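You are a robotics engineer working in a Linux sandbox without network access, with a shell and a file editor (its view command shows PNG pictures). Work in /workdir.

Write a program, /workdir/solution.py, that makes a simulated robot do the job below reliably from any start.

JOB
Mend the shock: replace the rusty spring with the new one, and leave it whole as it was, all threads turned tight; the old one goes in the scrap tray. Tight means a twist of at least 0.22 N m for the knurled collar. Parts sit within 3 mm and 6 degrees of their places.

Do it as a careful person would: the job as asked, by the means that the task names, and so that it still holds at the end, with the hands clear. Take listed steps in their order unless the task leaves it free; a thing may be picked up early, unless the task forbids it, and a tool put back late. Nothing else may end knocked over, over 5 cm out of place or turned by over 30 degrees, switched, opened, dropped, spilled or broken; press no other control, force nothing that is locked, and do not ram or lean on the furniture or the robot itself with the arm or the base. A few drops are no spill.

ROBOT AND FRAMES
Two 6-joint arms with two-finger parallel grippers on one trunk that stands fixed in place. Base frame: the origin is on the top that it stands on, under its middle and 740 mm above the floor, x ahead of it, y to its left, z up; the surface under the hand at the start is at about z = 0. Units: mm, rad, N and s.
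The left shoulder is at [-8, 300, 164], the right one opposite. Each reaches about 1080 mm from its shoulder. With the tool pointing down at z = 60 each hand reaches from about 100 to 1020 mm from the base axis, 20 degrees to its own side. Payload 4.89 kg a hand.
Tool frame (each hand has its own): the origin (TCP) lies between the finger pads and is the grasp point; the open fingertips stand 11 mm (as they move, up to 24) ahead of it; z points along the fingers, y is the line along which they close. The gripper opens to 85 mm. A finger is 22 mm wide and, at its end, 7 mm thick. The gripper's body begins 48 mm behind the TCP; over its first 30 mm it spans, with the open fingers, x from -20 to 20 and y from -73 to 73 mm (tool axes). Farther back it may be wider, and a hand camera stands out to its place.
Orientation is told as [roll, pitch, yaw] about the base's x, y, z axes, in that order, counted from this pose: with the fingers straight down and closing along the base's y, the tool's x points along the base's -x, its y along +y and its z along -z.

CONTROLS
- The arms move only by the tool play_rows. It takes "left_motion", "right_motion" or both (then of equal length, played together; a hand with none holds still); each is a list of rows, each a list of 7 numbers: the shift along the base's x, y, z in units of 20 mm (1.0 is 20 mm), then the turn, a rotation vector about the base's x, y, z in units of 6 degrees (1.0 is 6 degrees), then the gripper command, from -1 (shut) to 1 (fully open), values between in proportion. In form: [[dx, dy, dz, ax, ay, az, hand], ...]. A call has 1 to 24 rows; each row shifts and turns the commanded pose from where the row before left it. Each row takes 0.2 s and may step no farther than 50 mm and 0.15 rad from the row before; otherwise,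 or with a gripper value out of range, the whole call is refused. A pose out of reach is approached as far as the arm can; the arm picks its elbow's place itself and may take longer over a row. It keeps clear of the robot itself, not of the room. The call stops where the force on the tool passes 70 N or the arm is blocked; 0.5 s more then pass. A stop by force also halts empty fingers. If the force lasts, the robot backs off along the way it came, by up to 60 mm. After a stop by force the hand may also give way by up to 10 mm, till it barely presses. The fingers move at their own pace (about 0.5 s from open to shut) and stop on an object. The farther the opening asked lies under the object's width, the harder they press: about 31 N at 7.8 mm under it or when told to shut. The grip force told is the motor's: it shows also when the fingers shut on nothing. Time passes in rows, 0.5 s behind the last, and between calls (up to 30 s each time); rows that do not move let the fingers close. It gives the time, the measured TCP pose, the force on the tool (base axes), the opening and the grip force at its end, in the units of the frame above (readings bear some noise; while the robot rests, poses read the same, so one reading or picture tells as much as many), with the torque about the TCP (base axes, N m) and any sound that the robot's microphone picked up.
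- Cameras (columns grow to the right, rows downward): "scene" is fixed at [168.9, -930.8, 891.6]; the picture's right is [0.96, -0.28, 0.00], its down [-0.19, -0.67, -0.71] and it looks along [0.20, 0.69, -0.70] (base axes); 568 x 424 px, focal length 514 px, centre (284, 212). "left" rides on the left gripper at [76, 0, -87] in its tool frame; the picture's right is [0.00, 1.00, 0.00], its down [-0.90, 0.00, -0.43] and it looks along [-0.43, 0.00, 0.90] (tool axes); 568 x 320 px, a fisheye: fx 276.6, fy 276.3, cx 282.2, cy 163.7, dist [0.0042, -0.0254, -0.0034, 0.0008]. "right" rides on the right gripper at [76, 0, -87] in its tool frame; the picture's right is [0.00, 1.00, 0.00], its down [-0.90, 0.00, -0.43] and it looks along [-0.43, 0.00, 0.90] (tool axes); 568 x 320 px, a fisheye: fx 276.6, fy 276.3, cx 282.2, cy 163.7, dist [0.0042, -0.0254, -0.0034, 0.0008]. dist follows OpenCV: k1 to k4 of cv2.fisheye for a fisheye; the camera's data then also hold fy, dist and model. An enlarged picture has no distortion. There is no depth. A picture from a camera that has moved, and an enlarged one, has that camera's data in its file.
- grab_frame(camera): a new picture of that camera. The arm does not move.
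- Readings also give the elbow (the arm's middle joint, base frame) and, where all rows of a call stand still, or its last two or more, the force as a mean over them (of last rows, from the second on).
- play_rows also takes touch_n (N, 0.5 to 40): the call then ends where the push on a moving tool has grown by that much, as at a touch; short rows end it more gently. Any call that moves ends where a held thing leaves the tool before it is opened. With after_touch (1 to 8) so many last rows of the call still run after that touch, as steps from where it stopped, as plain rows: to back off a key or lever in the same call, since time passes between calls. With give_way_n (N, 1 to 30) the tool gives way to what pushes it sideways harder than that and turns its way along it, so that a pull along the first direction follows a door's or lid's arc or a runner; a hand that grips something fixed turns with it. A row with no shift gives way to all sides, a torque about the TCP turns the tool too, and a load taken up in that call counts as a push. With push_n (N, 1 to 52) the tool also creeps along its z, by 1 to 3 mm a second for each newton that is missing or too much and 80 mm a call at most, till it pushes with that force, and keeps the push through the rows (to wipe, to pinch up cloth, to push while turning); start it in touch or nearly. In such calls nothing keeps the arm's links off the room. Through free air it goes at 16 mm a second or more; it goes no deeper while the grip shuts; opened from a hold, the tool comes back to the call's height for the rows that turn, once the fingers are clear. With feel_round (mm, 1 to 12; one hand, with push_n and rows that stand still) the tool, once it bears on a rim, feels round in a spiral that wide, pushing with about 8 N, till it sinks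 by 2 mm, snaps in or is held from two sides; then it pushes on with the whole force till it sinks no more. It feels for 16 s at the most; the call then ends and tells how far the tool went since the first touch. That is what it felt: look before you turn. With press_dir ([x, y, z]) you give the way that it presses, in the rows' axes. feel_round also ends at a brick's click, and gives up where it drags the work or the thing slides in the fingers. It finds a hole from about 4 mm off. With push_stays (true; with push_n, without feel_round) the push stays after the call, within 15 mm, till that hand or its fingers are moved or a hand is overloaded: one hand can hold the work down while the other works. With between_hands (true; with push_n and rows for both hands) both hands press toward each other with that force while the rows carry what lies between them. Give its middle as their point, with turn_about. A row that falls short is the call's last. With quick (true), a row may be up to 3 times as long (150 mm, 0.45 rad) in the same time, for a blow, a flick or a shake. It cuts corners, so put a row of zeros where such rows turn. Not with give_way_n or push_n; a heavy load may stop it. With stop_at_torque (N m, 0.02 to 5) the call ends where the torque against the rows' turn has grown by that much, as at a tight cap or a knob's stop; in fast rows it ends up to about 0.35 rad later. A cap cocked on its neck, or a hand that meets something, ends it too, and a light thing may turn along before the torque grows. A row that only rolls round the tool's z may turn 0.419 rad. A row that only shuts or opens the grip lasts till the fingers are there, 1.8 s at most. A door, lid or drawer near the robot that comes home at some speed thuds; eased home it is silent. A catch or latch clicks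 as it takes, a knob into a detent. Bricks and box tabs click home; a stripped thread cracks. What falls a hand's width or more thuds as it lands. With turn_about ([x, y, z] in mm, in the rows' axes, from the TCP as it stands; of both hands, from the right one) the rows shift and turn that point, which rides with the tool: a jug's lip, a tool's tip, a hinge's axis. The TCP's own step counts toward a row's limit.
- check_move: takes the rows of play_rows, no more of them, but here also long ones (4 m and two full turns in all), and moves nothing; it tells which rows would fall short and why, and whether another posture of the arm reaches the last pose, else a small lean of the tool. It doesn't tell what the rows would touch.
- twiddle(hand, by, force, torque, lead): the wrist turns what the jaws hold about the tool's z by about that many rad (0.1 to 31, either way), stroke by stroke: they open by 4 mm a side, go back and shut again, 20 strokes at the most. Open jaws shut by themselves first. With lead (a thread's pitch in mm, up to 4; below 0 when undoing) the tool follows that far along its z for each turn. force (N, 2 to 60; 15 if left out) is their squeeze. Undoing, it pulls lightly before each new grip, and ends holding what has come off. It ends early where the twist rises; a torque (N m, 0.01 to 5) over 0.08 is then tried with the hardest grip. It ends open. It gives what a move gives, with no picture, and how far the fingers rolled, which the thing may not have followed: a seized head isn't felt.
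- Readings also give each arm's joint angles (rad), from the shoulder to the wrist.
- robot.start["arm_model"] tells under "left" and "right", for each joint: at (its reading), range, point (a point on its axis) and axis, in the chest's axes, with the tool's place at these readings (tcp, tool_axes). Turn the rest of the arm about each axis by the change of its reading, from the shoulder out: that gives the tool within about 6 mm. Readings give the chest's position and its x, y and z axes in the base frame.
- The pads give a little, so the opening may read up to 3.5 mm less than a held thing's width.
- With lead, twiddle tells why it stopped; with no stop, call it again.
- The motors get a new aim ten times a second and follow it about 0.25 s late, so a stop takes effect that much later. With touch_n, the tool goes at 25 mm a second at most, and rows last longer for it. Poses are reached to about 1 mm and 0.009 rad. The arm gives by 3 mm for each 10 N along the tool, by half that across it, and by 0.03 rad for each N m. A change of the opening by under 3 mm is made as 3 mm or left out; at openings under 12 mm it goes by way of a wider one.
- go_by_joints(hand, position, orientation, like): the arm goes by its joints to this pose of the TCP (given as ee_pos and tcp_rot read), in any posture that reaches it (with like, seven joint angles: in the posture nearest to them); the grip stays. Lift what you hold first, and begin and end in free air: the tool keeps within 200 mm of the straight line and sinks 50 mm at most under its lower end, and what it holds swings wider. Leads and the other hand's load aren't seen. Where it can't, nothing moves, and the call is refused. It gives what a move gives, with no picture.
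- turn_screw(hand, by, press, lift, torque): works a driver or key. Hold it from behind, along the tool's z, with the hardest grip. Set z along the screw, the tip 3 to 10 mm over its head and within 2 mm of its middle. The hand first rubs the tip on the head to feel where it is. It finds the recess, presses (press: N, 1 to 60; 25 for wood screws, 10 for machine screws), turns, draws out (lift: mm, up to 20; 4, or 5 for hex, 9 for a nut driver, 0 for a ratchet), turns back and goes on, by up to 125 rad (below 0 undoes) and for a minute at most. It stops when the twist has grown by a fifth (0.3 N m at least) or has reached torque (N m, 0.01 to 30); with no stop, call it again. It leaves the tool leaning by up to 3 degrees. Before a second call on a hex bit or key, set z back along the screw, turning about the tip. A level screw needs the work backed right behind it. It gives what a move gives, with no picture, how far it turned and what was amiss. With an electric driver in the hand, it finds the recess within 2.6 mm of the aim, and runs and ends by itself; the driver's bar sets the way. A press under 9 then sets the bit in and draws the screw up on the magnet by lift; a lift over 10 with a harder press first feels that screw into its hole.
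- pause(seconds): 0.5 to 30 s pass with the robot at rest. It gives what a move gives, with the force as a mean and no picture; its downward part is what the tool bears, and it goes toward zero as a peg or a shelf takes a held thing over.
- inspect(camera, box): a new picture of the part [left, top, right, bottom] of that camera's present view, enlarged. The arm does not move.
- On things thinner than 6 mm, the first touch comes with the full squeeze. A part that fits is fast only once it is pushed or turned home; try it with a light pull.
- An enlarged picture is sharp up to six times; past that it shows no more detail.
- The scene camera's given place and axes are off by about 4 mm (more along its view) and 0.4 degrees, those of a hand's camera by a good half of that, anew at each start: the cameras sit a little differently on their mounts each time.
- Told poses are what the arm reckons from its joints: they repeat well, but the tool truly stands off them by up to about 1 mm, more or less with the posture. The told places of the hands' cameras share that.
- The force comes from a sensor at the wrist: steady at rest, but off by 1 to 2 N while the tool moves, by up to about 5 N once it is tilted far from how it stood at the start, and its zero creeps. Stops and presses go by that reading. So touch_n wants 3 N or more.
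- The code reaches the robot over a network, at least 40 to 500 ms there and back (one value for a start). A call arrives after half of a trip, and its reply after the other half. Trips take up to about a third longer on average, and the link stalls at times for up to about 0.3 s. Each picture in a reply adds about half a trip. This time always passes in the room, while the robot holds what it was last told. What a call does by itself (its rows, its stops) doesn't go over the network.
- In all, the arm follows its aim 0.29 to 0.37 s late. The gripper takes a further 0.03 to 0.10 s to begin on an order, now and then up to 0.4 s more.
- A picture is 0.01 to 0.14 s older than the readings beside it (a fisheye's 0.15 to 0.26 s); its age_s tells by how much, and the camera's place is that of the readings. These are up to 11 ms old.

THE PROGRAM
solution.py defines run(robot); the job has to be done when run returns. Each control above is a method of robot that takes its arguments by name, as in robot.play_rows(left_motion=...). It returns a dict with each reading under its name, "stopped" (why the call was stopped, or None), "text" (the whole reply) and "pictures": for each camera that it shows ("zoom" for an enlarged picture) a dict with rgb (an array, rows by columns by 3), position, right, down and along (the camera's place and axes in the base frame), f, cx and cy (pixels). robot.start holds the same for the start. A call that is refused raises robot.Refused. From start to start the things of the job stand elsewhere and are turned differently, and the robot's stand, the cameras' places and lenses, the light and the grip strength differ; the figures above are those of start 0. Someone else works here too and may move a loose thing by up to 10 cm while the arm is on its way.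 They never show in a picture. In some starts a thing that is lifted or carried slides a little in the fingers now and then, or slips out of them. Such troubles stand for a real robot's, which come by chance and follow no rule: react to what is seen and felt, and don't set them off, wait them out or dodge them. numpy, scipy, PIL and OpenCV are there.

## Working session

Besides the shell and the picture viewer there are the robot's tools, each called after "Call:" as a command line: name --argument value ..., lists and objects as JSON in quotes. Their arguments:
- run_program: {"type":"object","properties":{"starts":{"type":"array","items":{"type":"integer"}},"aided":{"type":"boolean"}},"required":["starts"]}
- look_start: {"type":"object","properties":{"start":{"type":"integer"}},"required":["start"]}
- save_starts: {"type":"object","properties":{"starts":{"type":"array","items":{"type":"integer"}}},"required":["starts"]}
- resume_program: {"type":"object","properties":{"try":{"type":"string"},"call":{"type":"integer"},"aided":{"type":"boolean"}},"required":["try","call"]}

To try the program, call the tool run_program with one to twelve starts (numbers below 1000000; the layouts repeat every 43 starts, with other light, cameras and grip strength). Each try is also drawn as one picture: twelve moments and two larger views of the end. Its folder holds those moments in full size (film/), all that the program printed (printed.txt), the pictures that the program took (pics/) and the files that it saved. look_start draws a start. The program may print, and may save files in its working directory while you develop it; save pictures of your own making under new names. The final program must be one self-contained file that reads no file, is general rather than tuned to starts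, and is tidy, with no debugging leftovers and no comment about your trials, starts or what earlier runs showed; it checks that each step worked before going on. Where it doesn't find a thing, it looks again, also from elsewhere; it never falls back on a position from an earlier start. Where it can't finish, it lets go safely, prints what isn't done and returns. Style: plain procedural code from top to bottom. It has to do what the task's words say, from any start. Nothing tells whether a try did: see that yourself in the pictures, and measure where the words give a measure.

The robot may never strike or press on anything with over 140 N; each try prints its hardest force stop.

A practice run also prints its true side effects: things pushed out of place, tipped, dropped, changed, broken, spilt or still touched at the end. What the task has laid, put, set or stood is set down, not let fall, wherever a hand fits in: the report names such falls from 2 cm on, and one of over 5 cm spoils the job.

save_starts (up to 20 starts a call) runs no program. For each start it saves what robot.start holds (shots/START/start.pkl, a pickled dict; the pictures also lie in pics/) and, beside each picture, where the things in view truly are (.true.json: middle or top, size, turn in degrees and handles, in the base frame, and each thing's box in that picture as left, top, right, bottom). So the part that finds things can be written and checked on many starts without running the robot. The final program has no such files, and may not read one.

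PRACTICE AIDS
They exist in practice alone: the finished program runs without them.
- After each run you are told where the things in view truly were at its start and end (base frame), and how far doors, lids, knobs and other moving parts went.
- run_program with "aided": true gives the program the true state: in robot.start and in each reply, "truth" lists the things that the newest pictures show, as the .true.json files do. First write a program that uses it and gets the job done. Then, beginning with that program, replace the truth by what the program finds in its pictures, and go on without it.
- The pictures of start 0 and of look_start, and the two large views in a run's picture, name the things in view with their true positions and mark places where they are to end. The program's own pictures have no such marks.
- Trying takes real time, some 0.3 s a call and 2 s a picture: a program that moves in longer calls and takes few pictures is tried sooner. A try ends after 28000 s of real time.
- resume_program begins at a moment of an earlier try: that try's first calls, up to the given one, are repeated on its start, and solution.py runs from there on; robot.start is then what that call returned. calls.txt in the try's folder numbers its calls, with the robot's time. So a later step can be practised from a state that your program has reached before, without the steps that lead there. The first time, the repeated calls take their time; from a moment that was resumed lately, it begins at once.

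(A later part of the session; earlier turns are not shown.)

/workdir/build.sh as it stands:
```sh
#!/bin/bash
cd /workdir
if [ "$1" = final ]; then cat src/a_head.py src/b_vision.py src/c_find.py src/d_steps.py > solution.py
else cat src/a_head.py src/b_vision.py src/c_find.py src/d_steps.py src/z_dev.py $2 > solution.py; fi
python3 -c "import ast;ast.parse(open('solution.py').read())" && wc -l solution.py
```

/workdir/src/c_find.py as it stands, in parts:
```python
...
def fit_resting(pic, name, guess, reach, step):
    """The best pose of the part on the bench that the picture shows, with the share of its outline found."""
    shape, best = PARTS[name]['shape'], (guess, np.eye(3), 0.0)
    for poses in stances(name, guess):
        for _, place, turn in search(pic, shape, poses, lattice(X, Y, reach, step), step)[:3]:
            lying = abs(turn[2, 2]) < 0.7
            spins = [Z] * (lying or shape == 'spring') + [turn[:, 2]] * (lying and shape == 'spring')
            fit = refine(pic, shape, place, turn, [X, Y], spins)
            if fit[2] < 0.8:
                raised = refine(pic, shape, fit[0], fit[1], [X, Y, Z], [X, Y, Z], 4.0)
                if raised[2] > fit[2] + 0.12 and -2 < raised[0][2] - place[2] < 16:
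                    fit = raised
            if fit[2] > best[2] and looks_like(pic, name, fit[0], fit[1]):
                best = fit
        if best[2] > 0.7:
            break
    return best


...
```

```bash
cd /workdir && cat src/d_steps.py
```

```text
# ---------------------------------------------------------------- taking, holding and setting down

def reach_down(hand, place, turn, opening, depth):
    """Bring the open fingers down round a thing, feeling for a touch over the last stretch."""
    above = place + depth * Z
    if apart(aim(hand), place) > 25 or aim(hand)[2] > above[2] + 100:
        state['opening'][hand] = opening
    travel(hand, above + 25 * Z, turn)
    if abs(jaw_gap(hand) - opening) > 3:
        jaws(hand, opening)
    settle(hand, above, turn)
    if go(hand, place, step=2.0, touch_n=5) and tcp(hand)[2] > place[2] + 2:
        raise Trouble('the fingers met something on their way down')
    settle(hand, at_height(place, max(place[2], aim(hand)[2])), turn)


def grip(hand, name):
    """Shut the jaws. True if they stopped at the part's width."""
    jaws(hand, 0)
    return abs(jaw_gap(hand) - PARTS[name]['width']) < 3.5


def take_hold(hand, name, pose):
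    """Note that the hand now holds the part, which had this pose."""
    turn = tool_axes(hand)
    state['held'][hand], state['lies'][name] = name, None
    state['in hand'] = ((pose[0] - tcp(hand)) @ turn * [1, 0, 1], turn.T @ pose[1])


def check_hold(hand):
    """See how the part sits in the fingers now; it may have slid or swung."""
    name = state['held'][hand]
    shape, (offset, attitude) = PARTS[name]['shape'], state['in hand']
    turn = tool_axes(hand)
    across, between, along = turn.T
    place = tcp(hand) + turn @ offset
    pic = close_view(hand, tcp(hand) + turn @ (offset * [1, 1, 0.7 if shape == 'spring' else 1]),
                     {'bush': 26, 'spring': 48}.get(shape, 38))
    spins = [between] + [turn @ attitude[:, 2]] * (shape == 'spring')
    best = refine(pic, shape, place, turn @ attitude, [across, between, along], spins, 2.0)
    if best[2] < 0.7:
        pivot = tcp(hand) + 16 * along
        poses = [(pivot + rotation(a * between) @ (place - pivot), rotation(a * between) @ turn @ attitude)
                 for a in np.radians(np.arange(-30, 31, 6))]
        for _, place, guess in search(pic, shape, poses, lattice(across, along, 12, 1.5), 1.5)[:4]:
            fit = refine(pic, shape, place, guess, [across, between, along], spins, 2.0)
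            if fit[2] > best[2] + 0.05:
                best = fit
    if best[2] < 0.35:
        raise Trouble(f'the {name} is not seen in the fingers')
    state['in hand'] = ((best[0] - tcp(hand)) @ turn * [1, 0, 1], turn.T @ best[1])


def carrying_pose(middle, axis, turn):
    """The tool pose near turn that puts the held part's middle here, with its axis along the given one."""
    offset, attitude = state['in hand']
    now = turn @ attitude[:, 2]
    lean = np.arcsin(np.cross(now * np.sign(now @ axis), axis) @ turn[:, 1])
    if abs(lean) > 0.025:
        turn = rotation(lean * turn[:, 1]) @ turn
    return middle - turn @ offset, turn


def release(hand, name, rise=45):
    """Open the jaws, note where the part is left, and rise."""
    offset, attitude = state['in hand']
    state['lies'][name] = (tcp(hand) + tool_axes(hand) @ offset, tool_axes(hand) @ attitude)
    state['last seen'][name] = state['lies'][name][0]
    let_go(hand, PARTS[name]['opening'])
    go(hand, aim(hand) + rise * Z, step=20)


def lower_onto_bench(hand, name, place, turn):
    """Lower the held part until it bears, then let go. Place is about where the TCP is when it does."""
    travel(hand, place + 22 * Z, turn)
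    if not (go(hand, place + 5 * Z, step=2.0, touch_n=4) or go(hand, place - 12 * Z, step=1.0, touch_n=4)):
        raise Trouble(f'the {name} met no support')
    release(hand, name)


def set_down(hand, spot, floor=0.0):
    """Set the held part down with its middle over the spot, the way up that it is held."""
    name = state['held'][hand]
    part, (_, attitude) = PARTS[name], state['in hand']
    lying = abs(attitude[2, 2]) < 0.7
    middle = at_height(spot, floor + (24.4 if lying and part['shape'] == 'spring' else part['on_bench']))
    poses = [carrying_pose(middle, turn[:, 0] if lying else Z, turn) for _, turn in all_round(middle)]
    lower_onto_bench(hand, name, *clearest(hand, name, poses, part['opening']))


def turn_over(hand, name, pose):
    """Stand a lying spring up, or lay a standing bush down, by a quarter turn of the pitched hand."""
    part, (middle, attitude) = PARTS[name], pose
    if part['shape'] == 'spring':
        first, last = np.pi / 4, -np.pi / 4
        poses = [(at_height(middle + 24 * way, 31), facing(bearing(way), first))
                 for way in (attitude[:, 2], -attitude[:, 2])]
    else:
        first, last = 0.96, 0.96 - np.pi / 2
        poses = [(at_height(middle + 14 * level(yaw), 25.5), facing(yaw, first)) for yaw in np.arange(12) * np.pi / 6]
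    poses = [p for p in poses if reachable(hand, p[0], p[1])] or poses
    place, turn = clearest(hand, name, poses, part['opening'])
    reach_down(hand, place, turn, part['opening'], 30)
    if not grip(hand, name):
        raise Trouble(f'the fingers missed the {name}')
    take_hold(hand, name, pose)
    spot = free_spot(hand, name)
    turn = facing(middle_yaw(hand, spot) + SIDE[hand] * 1.0, last)
    height = part['on_bench']
    lower_onto_bench(hand, name, at_height(spot, height) - turn @ state['in hand'][0], turn)


def reachable(hand, place, turn):
    return True


def pick_up(name, may_lie=False):
    """Find the part and take it from above. Gives the hand that holds it."""
    part = PARTS[name]
    for _ in range(3):
        middle, attitude = pose = find(name)
        hand = choose_hand(middle)
        lying = abs(attitude[2, 2]) < 0.7
        if lying == (part['shape'] == 'bush') or may_lie:
            break
        turn_over(hand, name, pose)
    else:
        raise Trouble(f'the {name} could not be turned the right way up')
    place = middle + part['ahead'] * Z
    if lying:
        axis = unit(attitude[:, 2] * [1, 1, 0])
        place = place - 5.5 * axis if part['shape'] == 'bush' else middle + 6 * Z
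        poses = [(place, facing(bearing(way))) for way in (axis, -axis)]
    else:
        poses = all_round(place)
    place, turn = clearest(hand, name, poses, part['opening'])
    reach_down(hand, place, turn, part['opening'], 22 if part['shape'] == 'bush' else 16)
    if not grip(hand, name):
        raise Trouble(f'the fingers missed the {name}')
    take_hold(hand, name, pose)
    if not on_shock(middle):
        go(hand, aim(hand) + 20 * Z, step=10)
    return hand


def over_shock(hand):
    return apart(tcp(hand), state['shock'][hand]) < 12


def draw_off(hand):
    """Draw the held ring or spring straight up off the shock."""
    go(hand, aim(hand) + 12 * Z, step=4)
    go(hand, at_height(aim(hand), 330 if PARTS[state['held'][hand]]['shape'] == 'spring' else 255), step=15)


def make_safe():
    """After a step has failed: set down what a hand holds, open the jaws and take the hands up."""
    for hand in sorted(state['at work']):
        for _ in range(3):
            try:
                name = state['held'][hand]
                if name:
                    if over_shock(hand):
                        draw_off(hand)
                    set_down(hand, free_spot(hand, name))
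                elif jaw_gap(hand) > 8 and state['opening'][hand] == 0:
                    jaws(hand, min(jaw_gap(hand) + 16, 85))
                go(hand, at_height(aim(hand), max(aim(hand)[2], 255)), step=20)
                break
            except Trouble as trouble:
                print(f'While making safe: {trouble}.')


# ---------------------------------------------------------------- taking the shock apart

def bush_way(side):
    """The direction from the eye out along the bush on this side."""
    return side * level(state['shock yaw'] + np.pi / 2)


def still_fitted(name):
    return name not in state['lies']


def pull_bush(name, side):
    if not still_fitted(name):
        find(name)
        return
    hand, out = take_turn('left'), bush_way(side)
    middle = state['shock'][hand] + 13.9 * out
    place = middle + 5.8 * out + BUSH['ahead'] * Z
    turn = max((facing(bearing(way)) for way in (-out, out)),
               key=lambda t: abs(wrap(yaw_of(t) - middle_yaw(hand, place))) < 2.85)
    reach_down(hand, place, turn, BUSH['opening'], 24)
    if not grip(hand, name):
        raise Trouble(f'the fingers missed the {name}')
    take_hold(hand, name, (middle, rotation(bearing(-out) * Z) @ rotation(np.pi / 2 * Y)))
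    go(hand, place + 20 * out, step=3)
    go(hand, at_height(aim(hand), 255))
    check_hold(hand)
    set_down(hand, free_spot(hand, name))


def wind_back(hand, height, way):
    """With open jaws, turn the wrist to where a stroke starts, centred on the collar at this height."""
    place = at_height(state['shock'][hand], height + PARTS['collar']['ahead'])
    turn = facing(middle_yaw(hand, place) - 2.7 * way)
    if aim(hand)[2] > place[2] + 10:
        reach_down(hand, place, turn, PARTS['collar']['opening'], 14)
    else:
        jaws(hand, PARTS['collar']['opening'])
        spin(hand, wrist_yaw(hand, place, turn) - wrist_yaw(hand, *state['aim'][hand]))
        settle(hand, place, turn)
    if not grip(hand, 'collar'):
        raise Trouble('the fingers missed the collar')


def comes_away(hand):
    """Try a light pull on what the jaws hold. If it stays, the hand goes back."""
    place, before = aim(hand), tcp(hand)[2]
    go(hand, place + 4 * Z, step=2)
    if tcp(hand)[2] > before + 2.2:
        return True
    go(hand, place)
    return False


def unscrew_collar():
    if not still_fitted('collar'):
        lay_aside('collar')
        return
    hand = take_turn('left')
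    for _ in range(14):
        wind_back(hand, state['collar height'], 1)
        spin(hand, 5.4, 5.4 * THREAD_LEAD)
        state['collar height'] = min(state['collar height'] + 5.4 * THREAD_LEAD, 175.2)
        if state['collar height'] > 173 and comes_away(hand):
            take_hold(hand, 'collar', (tcp(hand) - PARTS['collar']['ahead'] * Z, np.eye(3)))
            draw_off(hand)
            check_hold(hand)
            set_down(hand, free_spot(hand, 'collar'))
            return
    raise Trouble('the collar does not come off')


def lift_from_seat(name):
    """Take the washer or the spring from its seat on the shock. Gives the hand that holds it."""
    hand, part = take_turn('left'), PARTS[name]
    pose = look_on_shock(hand, name)
    if pose is None:
        raise Trouble(f'the {name} is not seen on the shock')
    state['was'][part['shape']] = pose
    middle = at_height(state['shock'][hand], part['on_shock'])
    reach_down(hand, middle + part['ahead'] * Z, facing(state['shock yaw']), part['opening'], 16)
    if not grip(hand, name):
        raise Trouble(f'the fingers missed the {name}')
    take_hold(hand, name, (middle, rotation(bearing(pose[1][:, 0]) * Z)))
    return hand


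def lay_aside(name):
    """Get a ring off the shock and onto the bench, unless it lies there already."""
    if not still_fitted(name) and not on_shock(find(name)[0]):
        return
    hand = lift_from_seat(name) if still_fitted(name) else pick_up(name)
    draw_off(hand)
    check_hold(hand)
    set_down(hand, free_spot(hand, name))


def scrap_old_spring():
    name = 'rusty spring'
    hand = lift_from_seat(name) if still_fitted(name) else pick_up(name, may_lie=True)
    if over_shock(hand):
        draw_off(hand)
    if apart(state['tray'], state['foot'][hand]) > 800:
        set_down(hand, free_spot(hand, name))
        hand = pick_up(name, may_lie=True)
    for _ in range(4):
        travel(hand, at_height(state['tray'], 330), facing(0))
        tray = tray_in([wide_view(hand)])
        if tray is None:
            raise Trouble('the scrap tray is not where it was')
        moved, state['tray'] = apart(tray, state['tray']), tray
        if moved < 25:
            break
    check_hold(hand)
    set_down(hand, state['tray'], floor=4)
    if apart(find(name)[0], state['tray']) > 45:
        raise Trouble('the rusty spring is not in the tray')


# ---------------------------------------------------------------- putting the shock together

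def slide_on(hand, name, turn, height):
    """Lower the held ring or spring over the shock's body until its middle rests at this height."""
    part, shock = PARTS[name], state['shock'][hand]
    if not over_shock(hand):
        travel(hand, *carrying_pose(at_height(shock, 214 + part['on_bench']), Z, turn))
        check_hold(hand)
        place, turn = carrying_pose(at_height(shock, 214 + part['on_bench']), Z, turn)
        if turn[2, 2] > -0.99 or not -7 < state['in hand'][0][2] - part['ahead'] < 7:
            raise Trouble(f'the {name} has shifted too far in the fingers')
        settle(hand, place, turn)
    seat = height - (state['aim'][hand][1] @ state['in hand'][0])[2]
    for _ in range(8):
        free = force(hand)
        touched = aim(hand)[2] > seat + 6 and go(hand, at_height(aim(hand), seat + 5), step=3.0, touch_n=5)
        if not (touched or go(hand, at_height(aim(hand), seat - 5), step=1.0, touch_n=4)):
            raise Trouble(f'the {name} met no seat')
        if tcp(hand)[2] < seat + 2.2:
            return
        go(hand, aim(hand) - 2 * Z, rest=2)
        go(hand, aim(hand) + 4 * Z + 0.8 * unit((force(hand) - free) * [1, 1, 0]))
    raise Trouble(f'the {name} catches on its way down')


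def fit_loose_part(name):
    """Put the new spring or the washer on the shock; the spring is turned as the old one was."""
    part = PARTS[name]
    hand = pick_up(name)
    shock, yaw = state['shock'][hand], state['shock yaw']
    if part['shape'] == 'spring' and not over_shock(hand):
        yaw = bearing(state['was']['spring'][1][:, 0]) - bearing(DOWN @ state['in hand'][1][:, 0])
    yaw = middle_yaw(hand, shock) + np.clip(wrap(yaw - middle_yaw(hand, shock)), -2.95, 2.95)
    slide_on(hand, name, facing(yaw), part['on_shock'])
    release(hand, name)
    pose = look_on_shock(hand, name, -2.0)
    if pose is None or abs(pose[0][2] - part['on_shock']) > 2.5:
        raise Trouble(f'the {name} is not seen on its seat')


def screw_on_collar():
    part = PARTS['collar']
    start = part['on_shock'] + THREAD_ANGLE * THREAD_LEAD
    if state['collar turned'] is None:
        hand = pick_up('collar')
        turn = facing(middle_yaw(hand, state['shock'][hand]) + 2.7)
        slide_on(hand, 'collar', turn, start)
        go(hand, aim(hand) - 1.2 * Z)
        angle = wrist_yaw(hand, *state['aim'][hand]) - middle_yaw(hand, aim(hand)) + 2.7
        spin(hand, -angle, -angle * THREAD_LEAD, rate=0.3, stop_at_torque=0.25)
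        if comes_away(hand):
            raise Trouble('the collar did not catch the thread')
        state['held'][hand] = None
        state['collar turned'] = angle
    hand = next(iter(state['at work']))
    while state['collar turned'] < THREAD_ANGLE + 12:
        left = THREAD_ANGLE - state['collar turned']
        wind_back(hand, part['on_shock'] + max(left, 0) * THREAD_LEAD + 0.3, -1)
        angle = min(5.4, left - 1.5) if left > 3.5 else 5.4
        before = wrist_yaw(hand, *state['aim'][hand])
        stopped = spin(hand, -angle, -min(angle, max(left, 0)) * THREAD_LEAD, rate=0.4 if left > 3.5 else 0.1,
                       stop_at_torque=0.2)
        state['collar turned'] += before - wrist_yaw(hand, *state['aim'][hand])
        if stopped and state['collar turned'] > THREAD_ANGLE - 4:
            break
    for torque in (TIGHT_TORQUE, TIGHT_TORQUE, 0.8 * TIGHT_TORQUE):
        jaws(hand, part['opening'])
        place = at_height(state['shock'][hand], part['on_shock'] + part['ahead'] + 0.3)
        turn = facing(middle_yaw(hand, place) + 1.0)
        spin(hand, wrist_yaw(hand, place, turn) - wrist_yaw(hand, *state['aim'][hand]))
        settle(hand, place, turn)
        reply = command('twiddle', hand=hand, by=2.0, force=30, torque=torque, lead=1.5)
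        state['aim'][hand], state['opening'][hand] = (tcp(hand), tool_axes(hand)), jaw_gap(hand)
        if 'rose to the torque asked' in reply['text']:
            settle(hand, at_height(place, 255), facing(yaw_of(tool_axes(hand))))
            pose = look_on_shock(hand, 'collar', -2.0)
            if pose is None or abs(pose[0][2] - part['on_shock']) > 1.8:
                raise Trouble('the collar is not seen down on the washer')
            return
    raise Trouble('the collar does not come tight')


def push_bush_in(name, side):
    hand, out = pick_up(name), bush_way(side)
    home = state['shock'][hand] + 13.9 * out
    turn = facing(bearing(out * np.sign(state['in hand'][1][0, 2])))
    travel(hand, carrying_pose(home + 14 * out, out, turn)[0] + 45 * Z, turn)
    check_hold(hand)
    place, turn = carrying_pose(home, out, turn)
    if turn[2, 2] > -0.97 or not -8 < state['in hand'][0][2] - BUSH['ahead'] < 5:
        raise Trouble(f'the {name} has shifted too far in the fingers')
    go(hand, place + 14 * out + 45 * Z, turn)
    go(hand, place + 14 * out, step=15)
    across = np.cross(Z, out)
    for a, b in ((0, 0), (0, 1.5), (0, -1.5), (1.5, 0), (-1.5, 0), (0, 3), (0, -3)):
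        target = place + a * across + b * Z
        settle(hand, target + 9 * out, turn)
        go(hand, target - 4 * out, step=1.0, touch_n=11)
        if (tcp(hand) - target) @ out < 2.8:
            go(hand, aim(hand) - 3.5 * out, step=1.0)
            go(hand, aim(hand) + out * max((tcp(hand) - aim(hand)) @ out, 0))
            release(hand, name)
            del state['lies'][name]
            return
        go(hand, target + 9 * out, step=3)
    go(hand, place + 14 * out, step=3)
    raise Trouble(f'the {name} does not go into the eye')


def squeeze_bushes_home():
    """Pinch both bushes end to end; their width together tells whether they are home."""
    hand = take_turn('left')
    place = state['shock'][hand] + 14 * Z
    yaw = min((state['shock yaw'], state['shock yaw'] + np.pi), key=lambda y: abs(wrap(y - middle_yaw(hand, place))))
    reach_down(hand, place, facing(yaw), 64, 22)
    jaws(hand, 0)
    if jaw_gap(hand) > BUSHES_WIDTH + 0.4:
        for side in (1, -1, 0):
            go(hand, place + 3 * bush_way(side), step=1.5)
    width = jaw_gap(hand)
    jaws(hand, 64)
    popped = 'pop' in state['reply']['text']
    go(hand, at_height(place, 255), step=20)
    if popped or abs(width - BUSHES_WIDTH) > 0.7:
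        raise Trouble(f'the bushes are not home: they measure {width:.1f} mm end to end')


# ---------------------------------------------------------------- the job

def begin(robot):
    start = state['reply'] = robot.start
    chest, chest_axes = np.array(start['chest position']), np.array(start['chest axes'])
    state.update({'robot': robot, 'aim': {}, 'opening': {}, 'held': {}, 'foot': {}, 'mount': {}, 'lens': {},
                  'shock': {}, 'lies': {}, 'last seen': {}, 'was': {}, 'at work': set(SIDE),
                  'collar height': PARTS['collar']['on_shock'], 'collar turned': None})
    for hand in SIDE:
        state['aim'][hand] = (tcp(hand), tool_axes(hand))
        state['opening'][hand], state['held'][hand], state['mount'][hand] = 85, None, np.zeros(3)
        state['foot'][hand] = chest + np.array(start['arm_model'][hand]['point'][0]) @ chest_axes
        pic = picture(hand, start['pictures'][hand])
        state['lens'][hand] = dict(pic, eye=(pic['eye'] - tcp(hand)) @ tool_axes(hand), axes=pic['axes'] @ tool_axes(hand))


def find_new_spring():
    guesses = colour_guesses('new spring')
    state['last seen']['new spring'] = guesses[0] if guesses else np.zeros(3)
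    state['lies']['new spring'] = (at_height(guesses[0], SPRING['on_bench']), np.eye(3)) if guesses else None
    find('new spring')


STEPS = [
    ('find the shock and the scrap tray', find_shock_and_tray, ()),
    ('find the new spring', find_new_spring, ()),
    ('pull out the first bush', pull_bush, ('first bush', 1)),
    ('pull out the second bush', pull_bush, ('second bush', -1)),
    ('unscrew the collar', unscrew_collar, ()),
    ('lift off the washer', lay_aside, ('washer',)),
    ('put the rusty spring in the scrap tray', scrap_old_spring, ()),
    ('fit the new spring', fit_loose_part, ('new spring',)),
    ('fit the washer', fit_loose_part, ('washer',)),
    ('screw the collar tight', screw_on_collar, ()),
    ('push in the first bush', push_bush_in, ('first bush', 1)),
    ('push in the second bush', push_bush_in, ('second bush', -1)),
    ('squeeze the bushes home', squeeze_bushes_home, ()),
]


def attempt(title, step, arguments):
    for _ in range(5):
        try:
            step(*arguments)
            return True
        except Trouble as trouble:
            print(f'Trying to {title}: {trouble}.')
            make_safe()
    return False


def run(robot):
    begin(robot)
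    for number, (title, step, arguments) in enumerate(STEPS):
        if not attempt(title, step, arguments):
            print('Not done: ' + '; '.join(entry[0] for entry in STEPS[number:]) + '.')
            break
    else:
        print('The shock is mended.')
    for hand in sorted(state['at work']):
        attempt('take the hands clear', stand_by, (hand,))
```

```bash
cd /workdir && cat src/z_dev.py
```

```text
# ======================= development logging (not part of the final program)
import pickle, time, traceback, builtins, copy
_LOG = open('log.txt', 'w')
def _log(*a):
    _LOG.write(' '.join(str(x) for x in a) + '\n'); _LOG.flush()
def print(*a):
    _log('PRINT', *a); builtins.print(*a)
def _r(v, n=1): return np.round(np.asarray(v, float), n).tolist()
_N = [0]; _TRUTH = [None]
class _Proxy:
    def __init__(s, robot): s._r = robot; s.start = robot.start; s.Refused = robot.Refused
    def __getattr__(s, name):
        f = getattr(s._r, name)
        def g(**kw):
            r = f(**kw); _N[0] += 1
            if r.get('truth') and r.get('pictures'): _TRUTH[0] = r['truth']
            if name in ('inspect', 'grab_frame'):
                _log('  #%d' % _N[0], name, kw.get('camera'))
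            else:
                h = kw.get('hand') or ('left' if 'left_motion' in kw else 'right')
                ex = ' | '.join(l for l in r['text'].split('\n') if not l.startswith(('t:', 'left_', 'right_', 'chest', 'right joints', 'left joints', 'stops so far')))
                ex = ex.replace('the force on the tool changed by as much as was asked; the commanded pose now lies on the row\'s line, as far along as the tool got', 'TOUCH')
                _log('  #%d' % _N[0], r['t'], h[0], r[h + '_ee_pos'], r[h + '_tcp_rot'], 'F', r[h + '_wrist_force'], 'Tz', r[h + '_wrist_torque'][2], 'w', r[h + '_grip_width'], r[h + '_finger_force'], ex[:300])
            return r
        return g
def _true(name):
    key = {'collar': 'knurled collar', 'washer': 'nylon washer', 'first bush': 'eye bush', 'second bush': 'eye bush', 'shock': 'knurled collar'}.get(name, name)
    return [(t['centre'], t['yaw'], t['tilt']) for t in (_TRUTH[0] or []) if t['name'] == key]
def _pose(p, t): return '%s ax %s ph %d' % (_r(p), _r(t[:, 2], 3), np.degrees(bearing(t[:, 0])))
def _wrap(name, after):
    f = globals()[name]
    def g(*a, **k):
        t0 = time.process_time(); out = f(*a, **k)
        try: _log('*', name, after(out, *a, **k), 'cpu %.1f' % (time.process_time() - t0))
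        except Exception: _log('*', name, 'logfail', traceback.format_exc())
        return out
    globals()[name] = g
_SH = []
_refine = refine
def refine(*a, **k):
    out = _refine(*a, **k); _SH.append(round(out[2], 2)); return out
def _sh():
    s = list(_SH)[-8:]; _SH.clear(); return s
_wrap('fit_shock', lambda o, *a: '%s %.2f %s' % (_pose(o[0], o[1]), o[2], _sh()))
_wrap('measure_shock', lambda o, h, *a: '%s %s shock %s yaw %.3f mount %s true %s' % (o, h, _r(state['shock'].get(h, [0]), 2), state.get('shock yaw', 9), _r(state['mount'][h], 2), _true('shock')))
_wrap('fit_resting', lambda o, pic, name, *a: '%s %s %.2f %s true %s' % (name, _pose(o[0], o[1]), o[2], _sh(), _true(name)))
_wrap('look_on_shock', lambda o, h, name, *a: '%s %s %s true %s' % (name, o and _pose(*o), _sh(), _true(name)))
_wrap('check_hold', lambda o, h: '%s inhand %s world %s %s true %s' % (state['held'][h], _pose(*state['in hand']), _r(tcp(h) + tool_axes(h) @ state['in hand'][0]), _sh(), _true(state['held'][h])))
_wrap('tray_in', lambda o, v: '%s true %s' % (o is not None and _r(o), _true('scrap tray')))
_wrap('shock_guesses', lambda o: _r(o))
_wrap('colour_guesses', lambda o, n: '%s %s' % (n, _r(o)))
_wrap('free_spot', lambda o, h, n: '%s %s' % (n, _r(o)))
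_attempt = attempt
def attempt(title, step, arguments):
    _log('STEP', title, 'call', _N[0])
    if DEV_SAVE:
        pickle.dump({k: v for k, v in state.items() if k not in ('robot', 'views', 'reply')}, open('state_%d.pkl' % _N[0], 'wb'))
    return _attempt(title, step, arguments)
_run = run
DEV_SAVE = False
def run(robot):
    try: _run(_Proxy(robot))
    except Exception:
        _log(traceback.format_exc()); raise
```

```bash
cd /workdir && sed -i 's/            lying = abs(turn\[2, 2\]) < 0.7/            lying = bool(abs(turn[2, 2]) < 0.7)/' src/c_find.py && grep -n "lying = " src/*.py && ./build.sh
```

```text
src/c_find.py:239:            lying = bool(abs(turn[2, 2]) < 0.7)
src/d_steps.py:87:    lying = abs(attitude[2, 2]) < 0.7
src/d_steps.py:125:        lying = abs(attitude[2, 2]) < 0.7
1313 solution.py
```

Call:
run_program --starts '[2]' --aided true

```text
start 2: the program ran to its end; ended at 727 s after 444 calls; force stops 2, the hardest at 70 N; side effects: none; picture: runs/018_start2/film.png
truly, at the start (base frame, mm): new spring middle [371.0, -132.0, 48.0], turned 128.0 degrees; nylon washer middle [350.0, 50.0, 155.0], turned -90.0 degrees; knurled collar middle [350.0, 50.0, 166.0], turned -90.0 degrees; eye bush middle [350.0, 61.0, 195.0], turned 90.0 degrees; eye bush middle [350.0, 39.0, 195.0], turned 90.0 degrees; rusty spring middle [350.0, 50.0, 104.0], turned -90.0 degrees; shock scrap top [430.0, 330.0, 4.0], turned -90.0 degrees; leaflet middle [721.0, -206.0, 133.0], turned -74.0 degrees; scrap tray middle [430.0, 330.0, 18.0], turned -90.0 degrees; wooden mallet middle [790.0, 550.0, 30.0], turned -82.0 degrees
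truly, at the end (base frame, mm): new spring middle [349.0, 49.0, 104.0], turned 144.0 degrees; nylon washer middle [350.0, 49.0, 155.0], turned -90.0 degrees; knurled collar middle [350.0, 50.0, 166.0], turned 166.0 degrees; eye bush middle [386.0, 134.0, 10.0], turned -93.0 degrees; eye bush middle [350.0, 39.0, 195.0], turned 180.0 degrees; rusty spring middle [431.0, 330.0, 52.0], turned -90.0 degrees; shock scrap top [430.0, 330.0, 4.0], turned -90.0 degrees
Trying to unscrew the collar: the left hand was stopped: stopped in row 5 (left hand): the force on the tool passed its limit at 70 N (the readings are from after the stop); the commanded pose is now the measured one.
While making safe: the left hand was stopped: stopped in row 3 (left hand): the force on the tool passed its limit at 70 N (the readings are from after the stop); the commanded pose is now the measured one.
Trying to fit the new spring: the new spring is not seen on its seat.
Trying to squeeze the bushes home: the bushes are not home: they measure 27.4 mm end to end.
Trying to squeeze the bushes home: the bushes are not home: they measure 27.4 mm end to end.
Trying to squeeze the bushes home: the bushes are not home: they measure 27.4 mm end to end.
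Trying to squeeze the bushes home: the bushes are not home: they measure 27.4 mm end to end.
Trying to squeeze the bushes home: the bushes are not home: they measure 27.4 mm end to end.
Not done: squeeze the bushes home.
```

```bash
cd /workdir && grep -v '^  #' $(find runs/018* -name log.txt) | cut -c1-260
```

```text
STEP find the shock and the scrap tray call 0
* tray_in [428.0, 332.0, 0.0] true [] cpu 0.0
* shock_guesses [[348.0, 36.0, 0.0], [348.0, 96.0, 0.0]] cpu 0.2
* fit_shock [351.5, 49.5, 190.6] ax [0.0, 0.0, 1.0] ph 0 0.85 [0.85, 0.84, 0.83] cpu 0.3
* fit_shock [347.1, 51.2, 190.6] ax [0.0, 0.0, 1.0] ph 0 0.94 [0.94] cpu 0.1
* fit_shock [349.0, 47.8, 191.0] ax [0.0, 0.0, 1.0] ph 0 0.88 [0.88] cpu 0.1
* fit_shock [352.0, 49.5, 190.8] ax [0.0, 0.0, 1.0] ph 0 0.90 [0.9] cpu 0.1
* fit_shock [350.3, 52.1, 191.6] ax [0.0, 0.0, 1.0] ph 0 0.88 [0.88] cpu 0.1
* measure_shock True right shock [349.6, 50.16, 194.99] yaw -0.004 mount [2.34, 2.37, -3.29] true [([350.0, 50.0, 166.0], -90.0, 0)] cpu 0.7
* fit_shock [348.9, 50.2, 196.2] ax [0.0, 0.0, 1.0] ph 0 0.84 [0.84] cpu 0.1
* fit_shock [352.4, 48.1, 195.3] ax [0.0, 0.0, 1.0] ph 0 0.91 [0.91] cpu 0.1
* fit_shock [350.4, 51.6, 196.2] ax [0.0, 0.0, 1.0] ph 0 0.94 [0.94] cpu 0.1
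* fit_shock [347.0, 50.2, 196.2] ax [0.0, 0.0, 1.0] ph 0 0.88 [0.88] cpu 0.1
* fit_shock [348.4, 46.7, 196.4] ax [0.0, 0.0, 1.0] ph 0 0.94 [0.94] cpu 0.1
* measure_shock True left shock [349.59, 49.16, 195.0] yaw 0.002 mount [-1.42, 1.7, 1.95] true [([350.0, 50.0, 166.0], -90.0, 0)] cpu 0.5
STEP find the new spring call 43
* colour_guesses new spring [[368.0, -136.0, 0.0], [376.0, -196.0, 0.0], [688.0, -196.0, 0.0]] cpu 0.2
* fit_resting new spring [370.1, -133.3, 47.5] ax [0.0, 0.0, 1.0] ph -78 0.84 [0.77, 0.84, 0.84, 0.75, 0.82] true [([371.0, -132.0, 48.0], 128.0, 0)] cpu 0.5
STEP pull out the first bush call 46
* check_hold first bush inhand [-6.1, -0.0, 17.6] ax [-1.0, 0.003, 0.014] ph -12 world [349.0, 83.0, 237.4] [0.9] true [([349.0, 81.0, 238.0], 9.0, 90), ([350.0, 39.0, 195.0], 90.0, 90)] cpu 0.0
* free_spot first bush [232.0, -44.0, 0.0] cpu 0.0
STEP pull out the second bush call 62
* check_hold second bush inhand [-6.7, 0.0, 18.0] ax [-1.0, 0.002, -0.02] ph 174 world [349.2, 16.1, 237.5] [0.98] true [([235.0, -44.0, 10.0], 45.0, 90), ([349.0, 19.0, 238.0], 154.0, 90)] cpu 0.0
* free_spot second bush [472.0, 136.0, 0.0] cpu 0.0
STEP unscrew the collar call 79
PRINT Trying to unscrew the collar: the left hand was stopped: stopped in row 5 (left hand): the force on the tool passed its limit at 70 N (the readings are from after the stop); the commanded pose is now the measured one.
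PRINT While making safe: the left hand was stopped: stopped in row 3 (left hand): the force on the tool passed its limit at 70 N (the readings are from after the stop); the commanded pose is now the measured one.
* check_hold collar inhand [0.1, 0.0, 18.1] ax [0.009, 0.002, -1.0] ph -60 world [349.5, 49.8, 237.2] [0.91] true [([349.0, 50.0, 237.0], 177.0, 0)] cpu 0.0
* free_spot collar [276.0, 180.0, 0.0] cpu 0.0
STEP lift off the washer call 146
* look_on_shock washer [349.5, 48.2, 155.8] ax [-0.203, -0.011, 0.979] ph 0 [0.68] true [([350.0, 50.0, 156.0], -90.0, 0)] cpu 0.1
* check_hold washer inhand [-0.3, -0.0, 18.8] ax [0.016, 0.002, -1.0] ph -179 world [349.8, 49.3, 236.3] [0.82] true [([350.0, 50.0, 236.0], -90.0, 0)] cpu 0.0
* free_spot washer [496.0, 16.0, 0.0] cpu 0.0
STEP put the rusty spring in the scrap tray call 165
* look_on_shock rusty spring [346.4, 49.5, 109.2] ax [0.012, 0.008, 1.0] ph -59 [0.42, 0.42, 0.44] true [([350.0, 50.0, 104.0], -90.0, 0)] cpu 0.3
* tray_in [432.0, 330.0, 0.0] true [([430.0, 330.0, 18.0], -90.0, 0)] cpu 0.0
* check_hold rusty spring inhand [0.4, -0.0, 65.4] ax [-0.0, 0.006, -1.0] ph -135 world [427.3, 332.7, 264.8] [0.41, 0.58, 0.4, 0.42, 0.36] true [([428.0, 332.0, 271.0], -90.0, 0)] cpu 0.4
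* fit_resting rusty spring [430.5, 328.9, 52.2] ax [0.003, -0.006, 1.0] ph 67 0.74 [0.62, 0.63, 0.59, 0.74, 0.48, 0.58] true [([431.0, 330.0, 52.0], -90.0, 0)] cpu 0.5
STEP fit the new spring call 189
* fit_resting new spring [370.0, -132.2, 47.5] ax [0.0, 0.0, 1.0] ph -75 0.81 [0.81, 0.74, 0.85, 0.64, 0.79] true [([371.0, -132.0, 48.0], 128.0, 0)] cpu 0.5
* check_hold new spring inhand [-0.3, -0.0, 57.5] ax [0.004, 0.001, -1.0] ph -164 world [350.2, 49.3, 262.0] [0.95] true [([350.0, 49.0, 261.0], 144.0, 0)] cpu 0.1
* look_on_shock new spring [348.4, 49.3, 108.8] ax [-0.001, -0.003, 1.0] ph -83 [0.55, 0.5, 0.53] true [([350.0, 50.0, 104.0], 144.0, 0)] cpu 0.3
PRINT Trying to fit the new spring: the new spring is not seen on its seat.
* look_on_shock new spring [348.4, 49.1, 104.8] ax [0.018, -0.003, 1.0] ph -58 [0.55, 0.5, 0.52] true [([350.0, 50.0, 104.0], 144.0, 0)] cpu 0.3
* look_on_shock new spring [348.3, 48.8, 105.8] ax [0.0, -0.004, 1.0] ph -90 [0.55, 0.58, 0.53] true [([349.0, 49.0, 104.0], 144.0, 0)] cpu 0.3
STEP fit the washer call 238
* fit_resting washer [496.1, 15.2, 4.3] ax [0.0, 0.0, 1.0] ph 0 0.97 [0.97] true [([497.0, 16.0, 5.0], -135.0, 0)] cpu 0.0
* check_hold washer inhand [0.5, -0.0, 19.6] ax [0.016, -0.004, -1.0] ph 134 world [349.9, 48.9, 218.1] [0.85] true [([350.0, 49.0, 219.0], -90.0, 0)] cpu 0.0
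* look_on_shock washer [349.2, 48.6, 155.5] ax [-0.176, -0.007, 0.984] ph 0 [0.68] true [([350.0, 49.0, 156.0], -90.0, 0)] cpu 0.1
STEP screw the collar tight call 264
* fit_resting collar [275.4, 178.9, 5.7] ax [0.0, 0.0, 1.0] ph 0 0.94 [0.94] true [([276.0, 180.0, 6.0], 28.0, 0)] cpu 0.0
* check_hold collar inhand [-0.3, 0.0, 17.1] ax [0.006, -0.0, -1.0] ph 149 world [349.2, 50.3, 220.4] [0.92] true [([349.0, 51.0, 220.0], 177.0, 0)] cpu 0.0
* look_on_shock collar [349.5, 49.3, 166.7] ax [0.028, -0.031, 0.999] ph 0 [0.8] true [([350.0, 50.0, 166.0], 166.0, 0)] cpu 0.1
STEP push in the first bush call 337
* fit_resting first bush [232.0, -42.8, 9.3] ax [-0.68, 0.734, 0.0] ph 132 0.50 [0.33, 0.36, 0.5, 0.56, 0.4, 0.44, 0.34, 0.35] true [([235.0, -44.0, 10.0], 45.0, 90), ([474.0, 133.0, 10.0], 75.0, 90)] cpu 0.2
* check_hold first bush inhand [6.8, 0.0, 17.4] ax [1.0, -0.0, -0.031] ph -9 world [348.8, 76.3, 239.5] [0.51, 0.49, 0.5, 0.43, 0.47] true [([349.0, 80.0, 240.0], -177.0, 91), ([474.0, 133.0, 10.0], 75.0, 90)] cpu 0.1
STEP push in the second bush call 368
* fit_resting second bush [470.8, 133.1, 9.3] ax [0.974, -0.225, 0.0] ph -13 0.90 [0.9, 0.26, 0.41, 0.54, 0.61] true [([386.0, 134.0, 10.0], -93.0, 90), ([474.0, 133.0, 10.0], 75.0, 90)] cpu 0.1
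* check_hold second bush inhand [-6.0, 0.0, 17.8] ax [-1.0, -0.003, -0.012] ph -180 world [349.7, 21.6, 239.7] [0.93] true [([386.0, 134.0, 10.0], -93.0, 90), ([350.0, 25.0, 240.0], -179.0, 89)] cpu 0.0
STEP squeeze the bushes home call 393
PRINT Trying to squeeze the bushes home: the bushes are not home: they measure 27.4 mm end to end.
PRINT Trying to squeeze the bushes home: the bushes are not home: they measure 27.4 mm end to end.
PRINT Trying to squeeze the bushes home: the bushes are not home: they measure 27.4 mm end to end.
PRINT Trying to squeeze the bushes home: the bushes are not home: they measure 27.4 mm end to end.
PRINT Trying to squeeze the bushes home: the bushes are not home: they measure 27.4 mm end to end.
PRINT Not done: squeeze the bushes home.
STEP take the hands clear call 442
```

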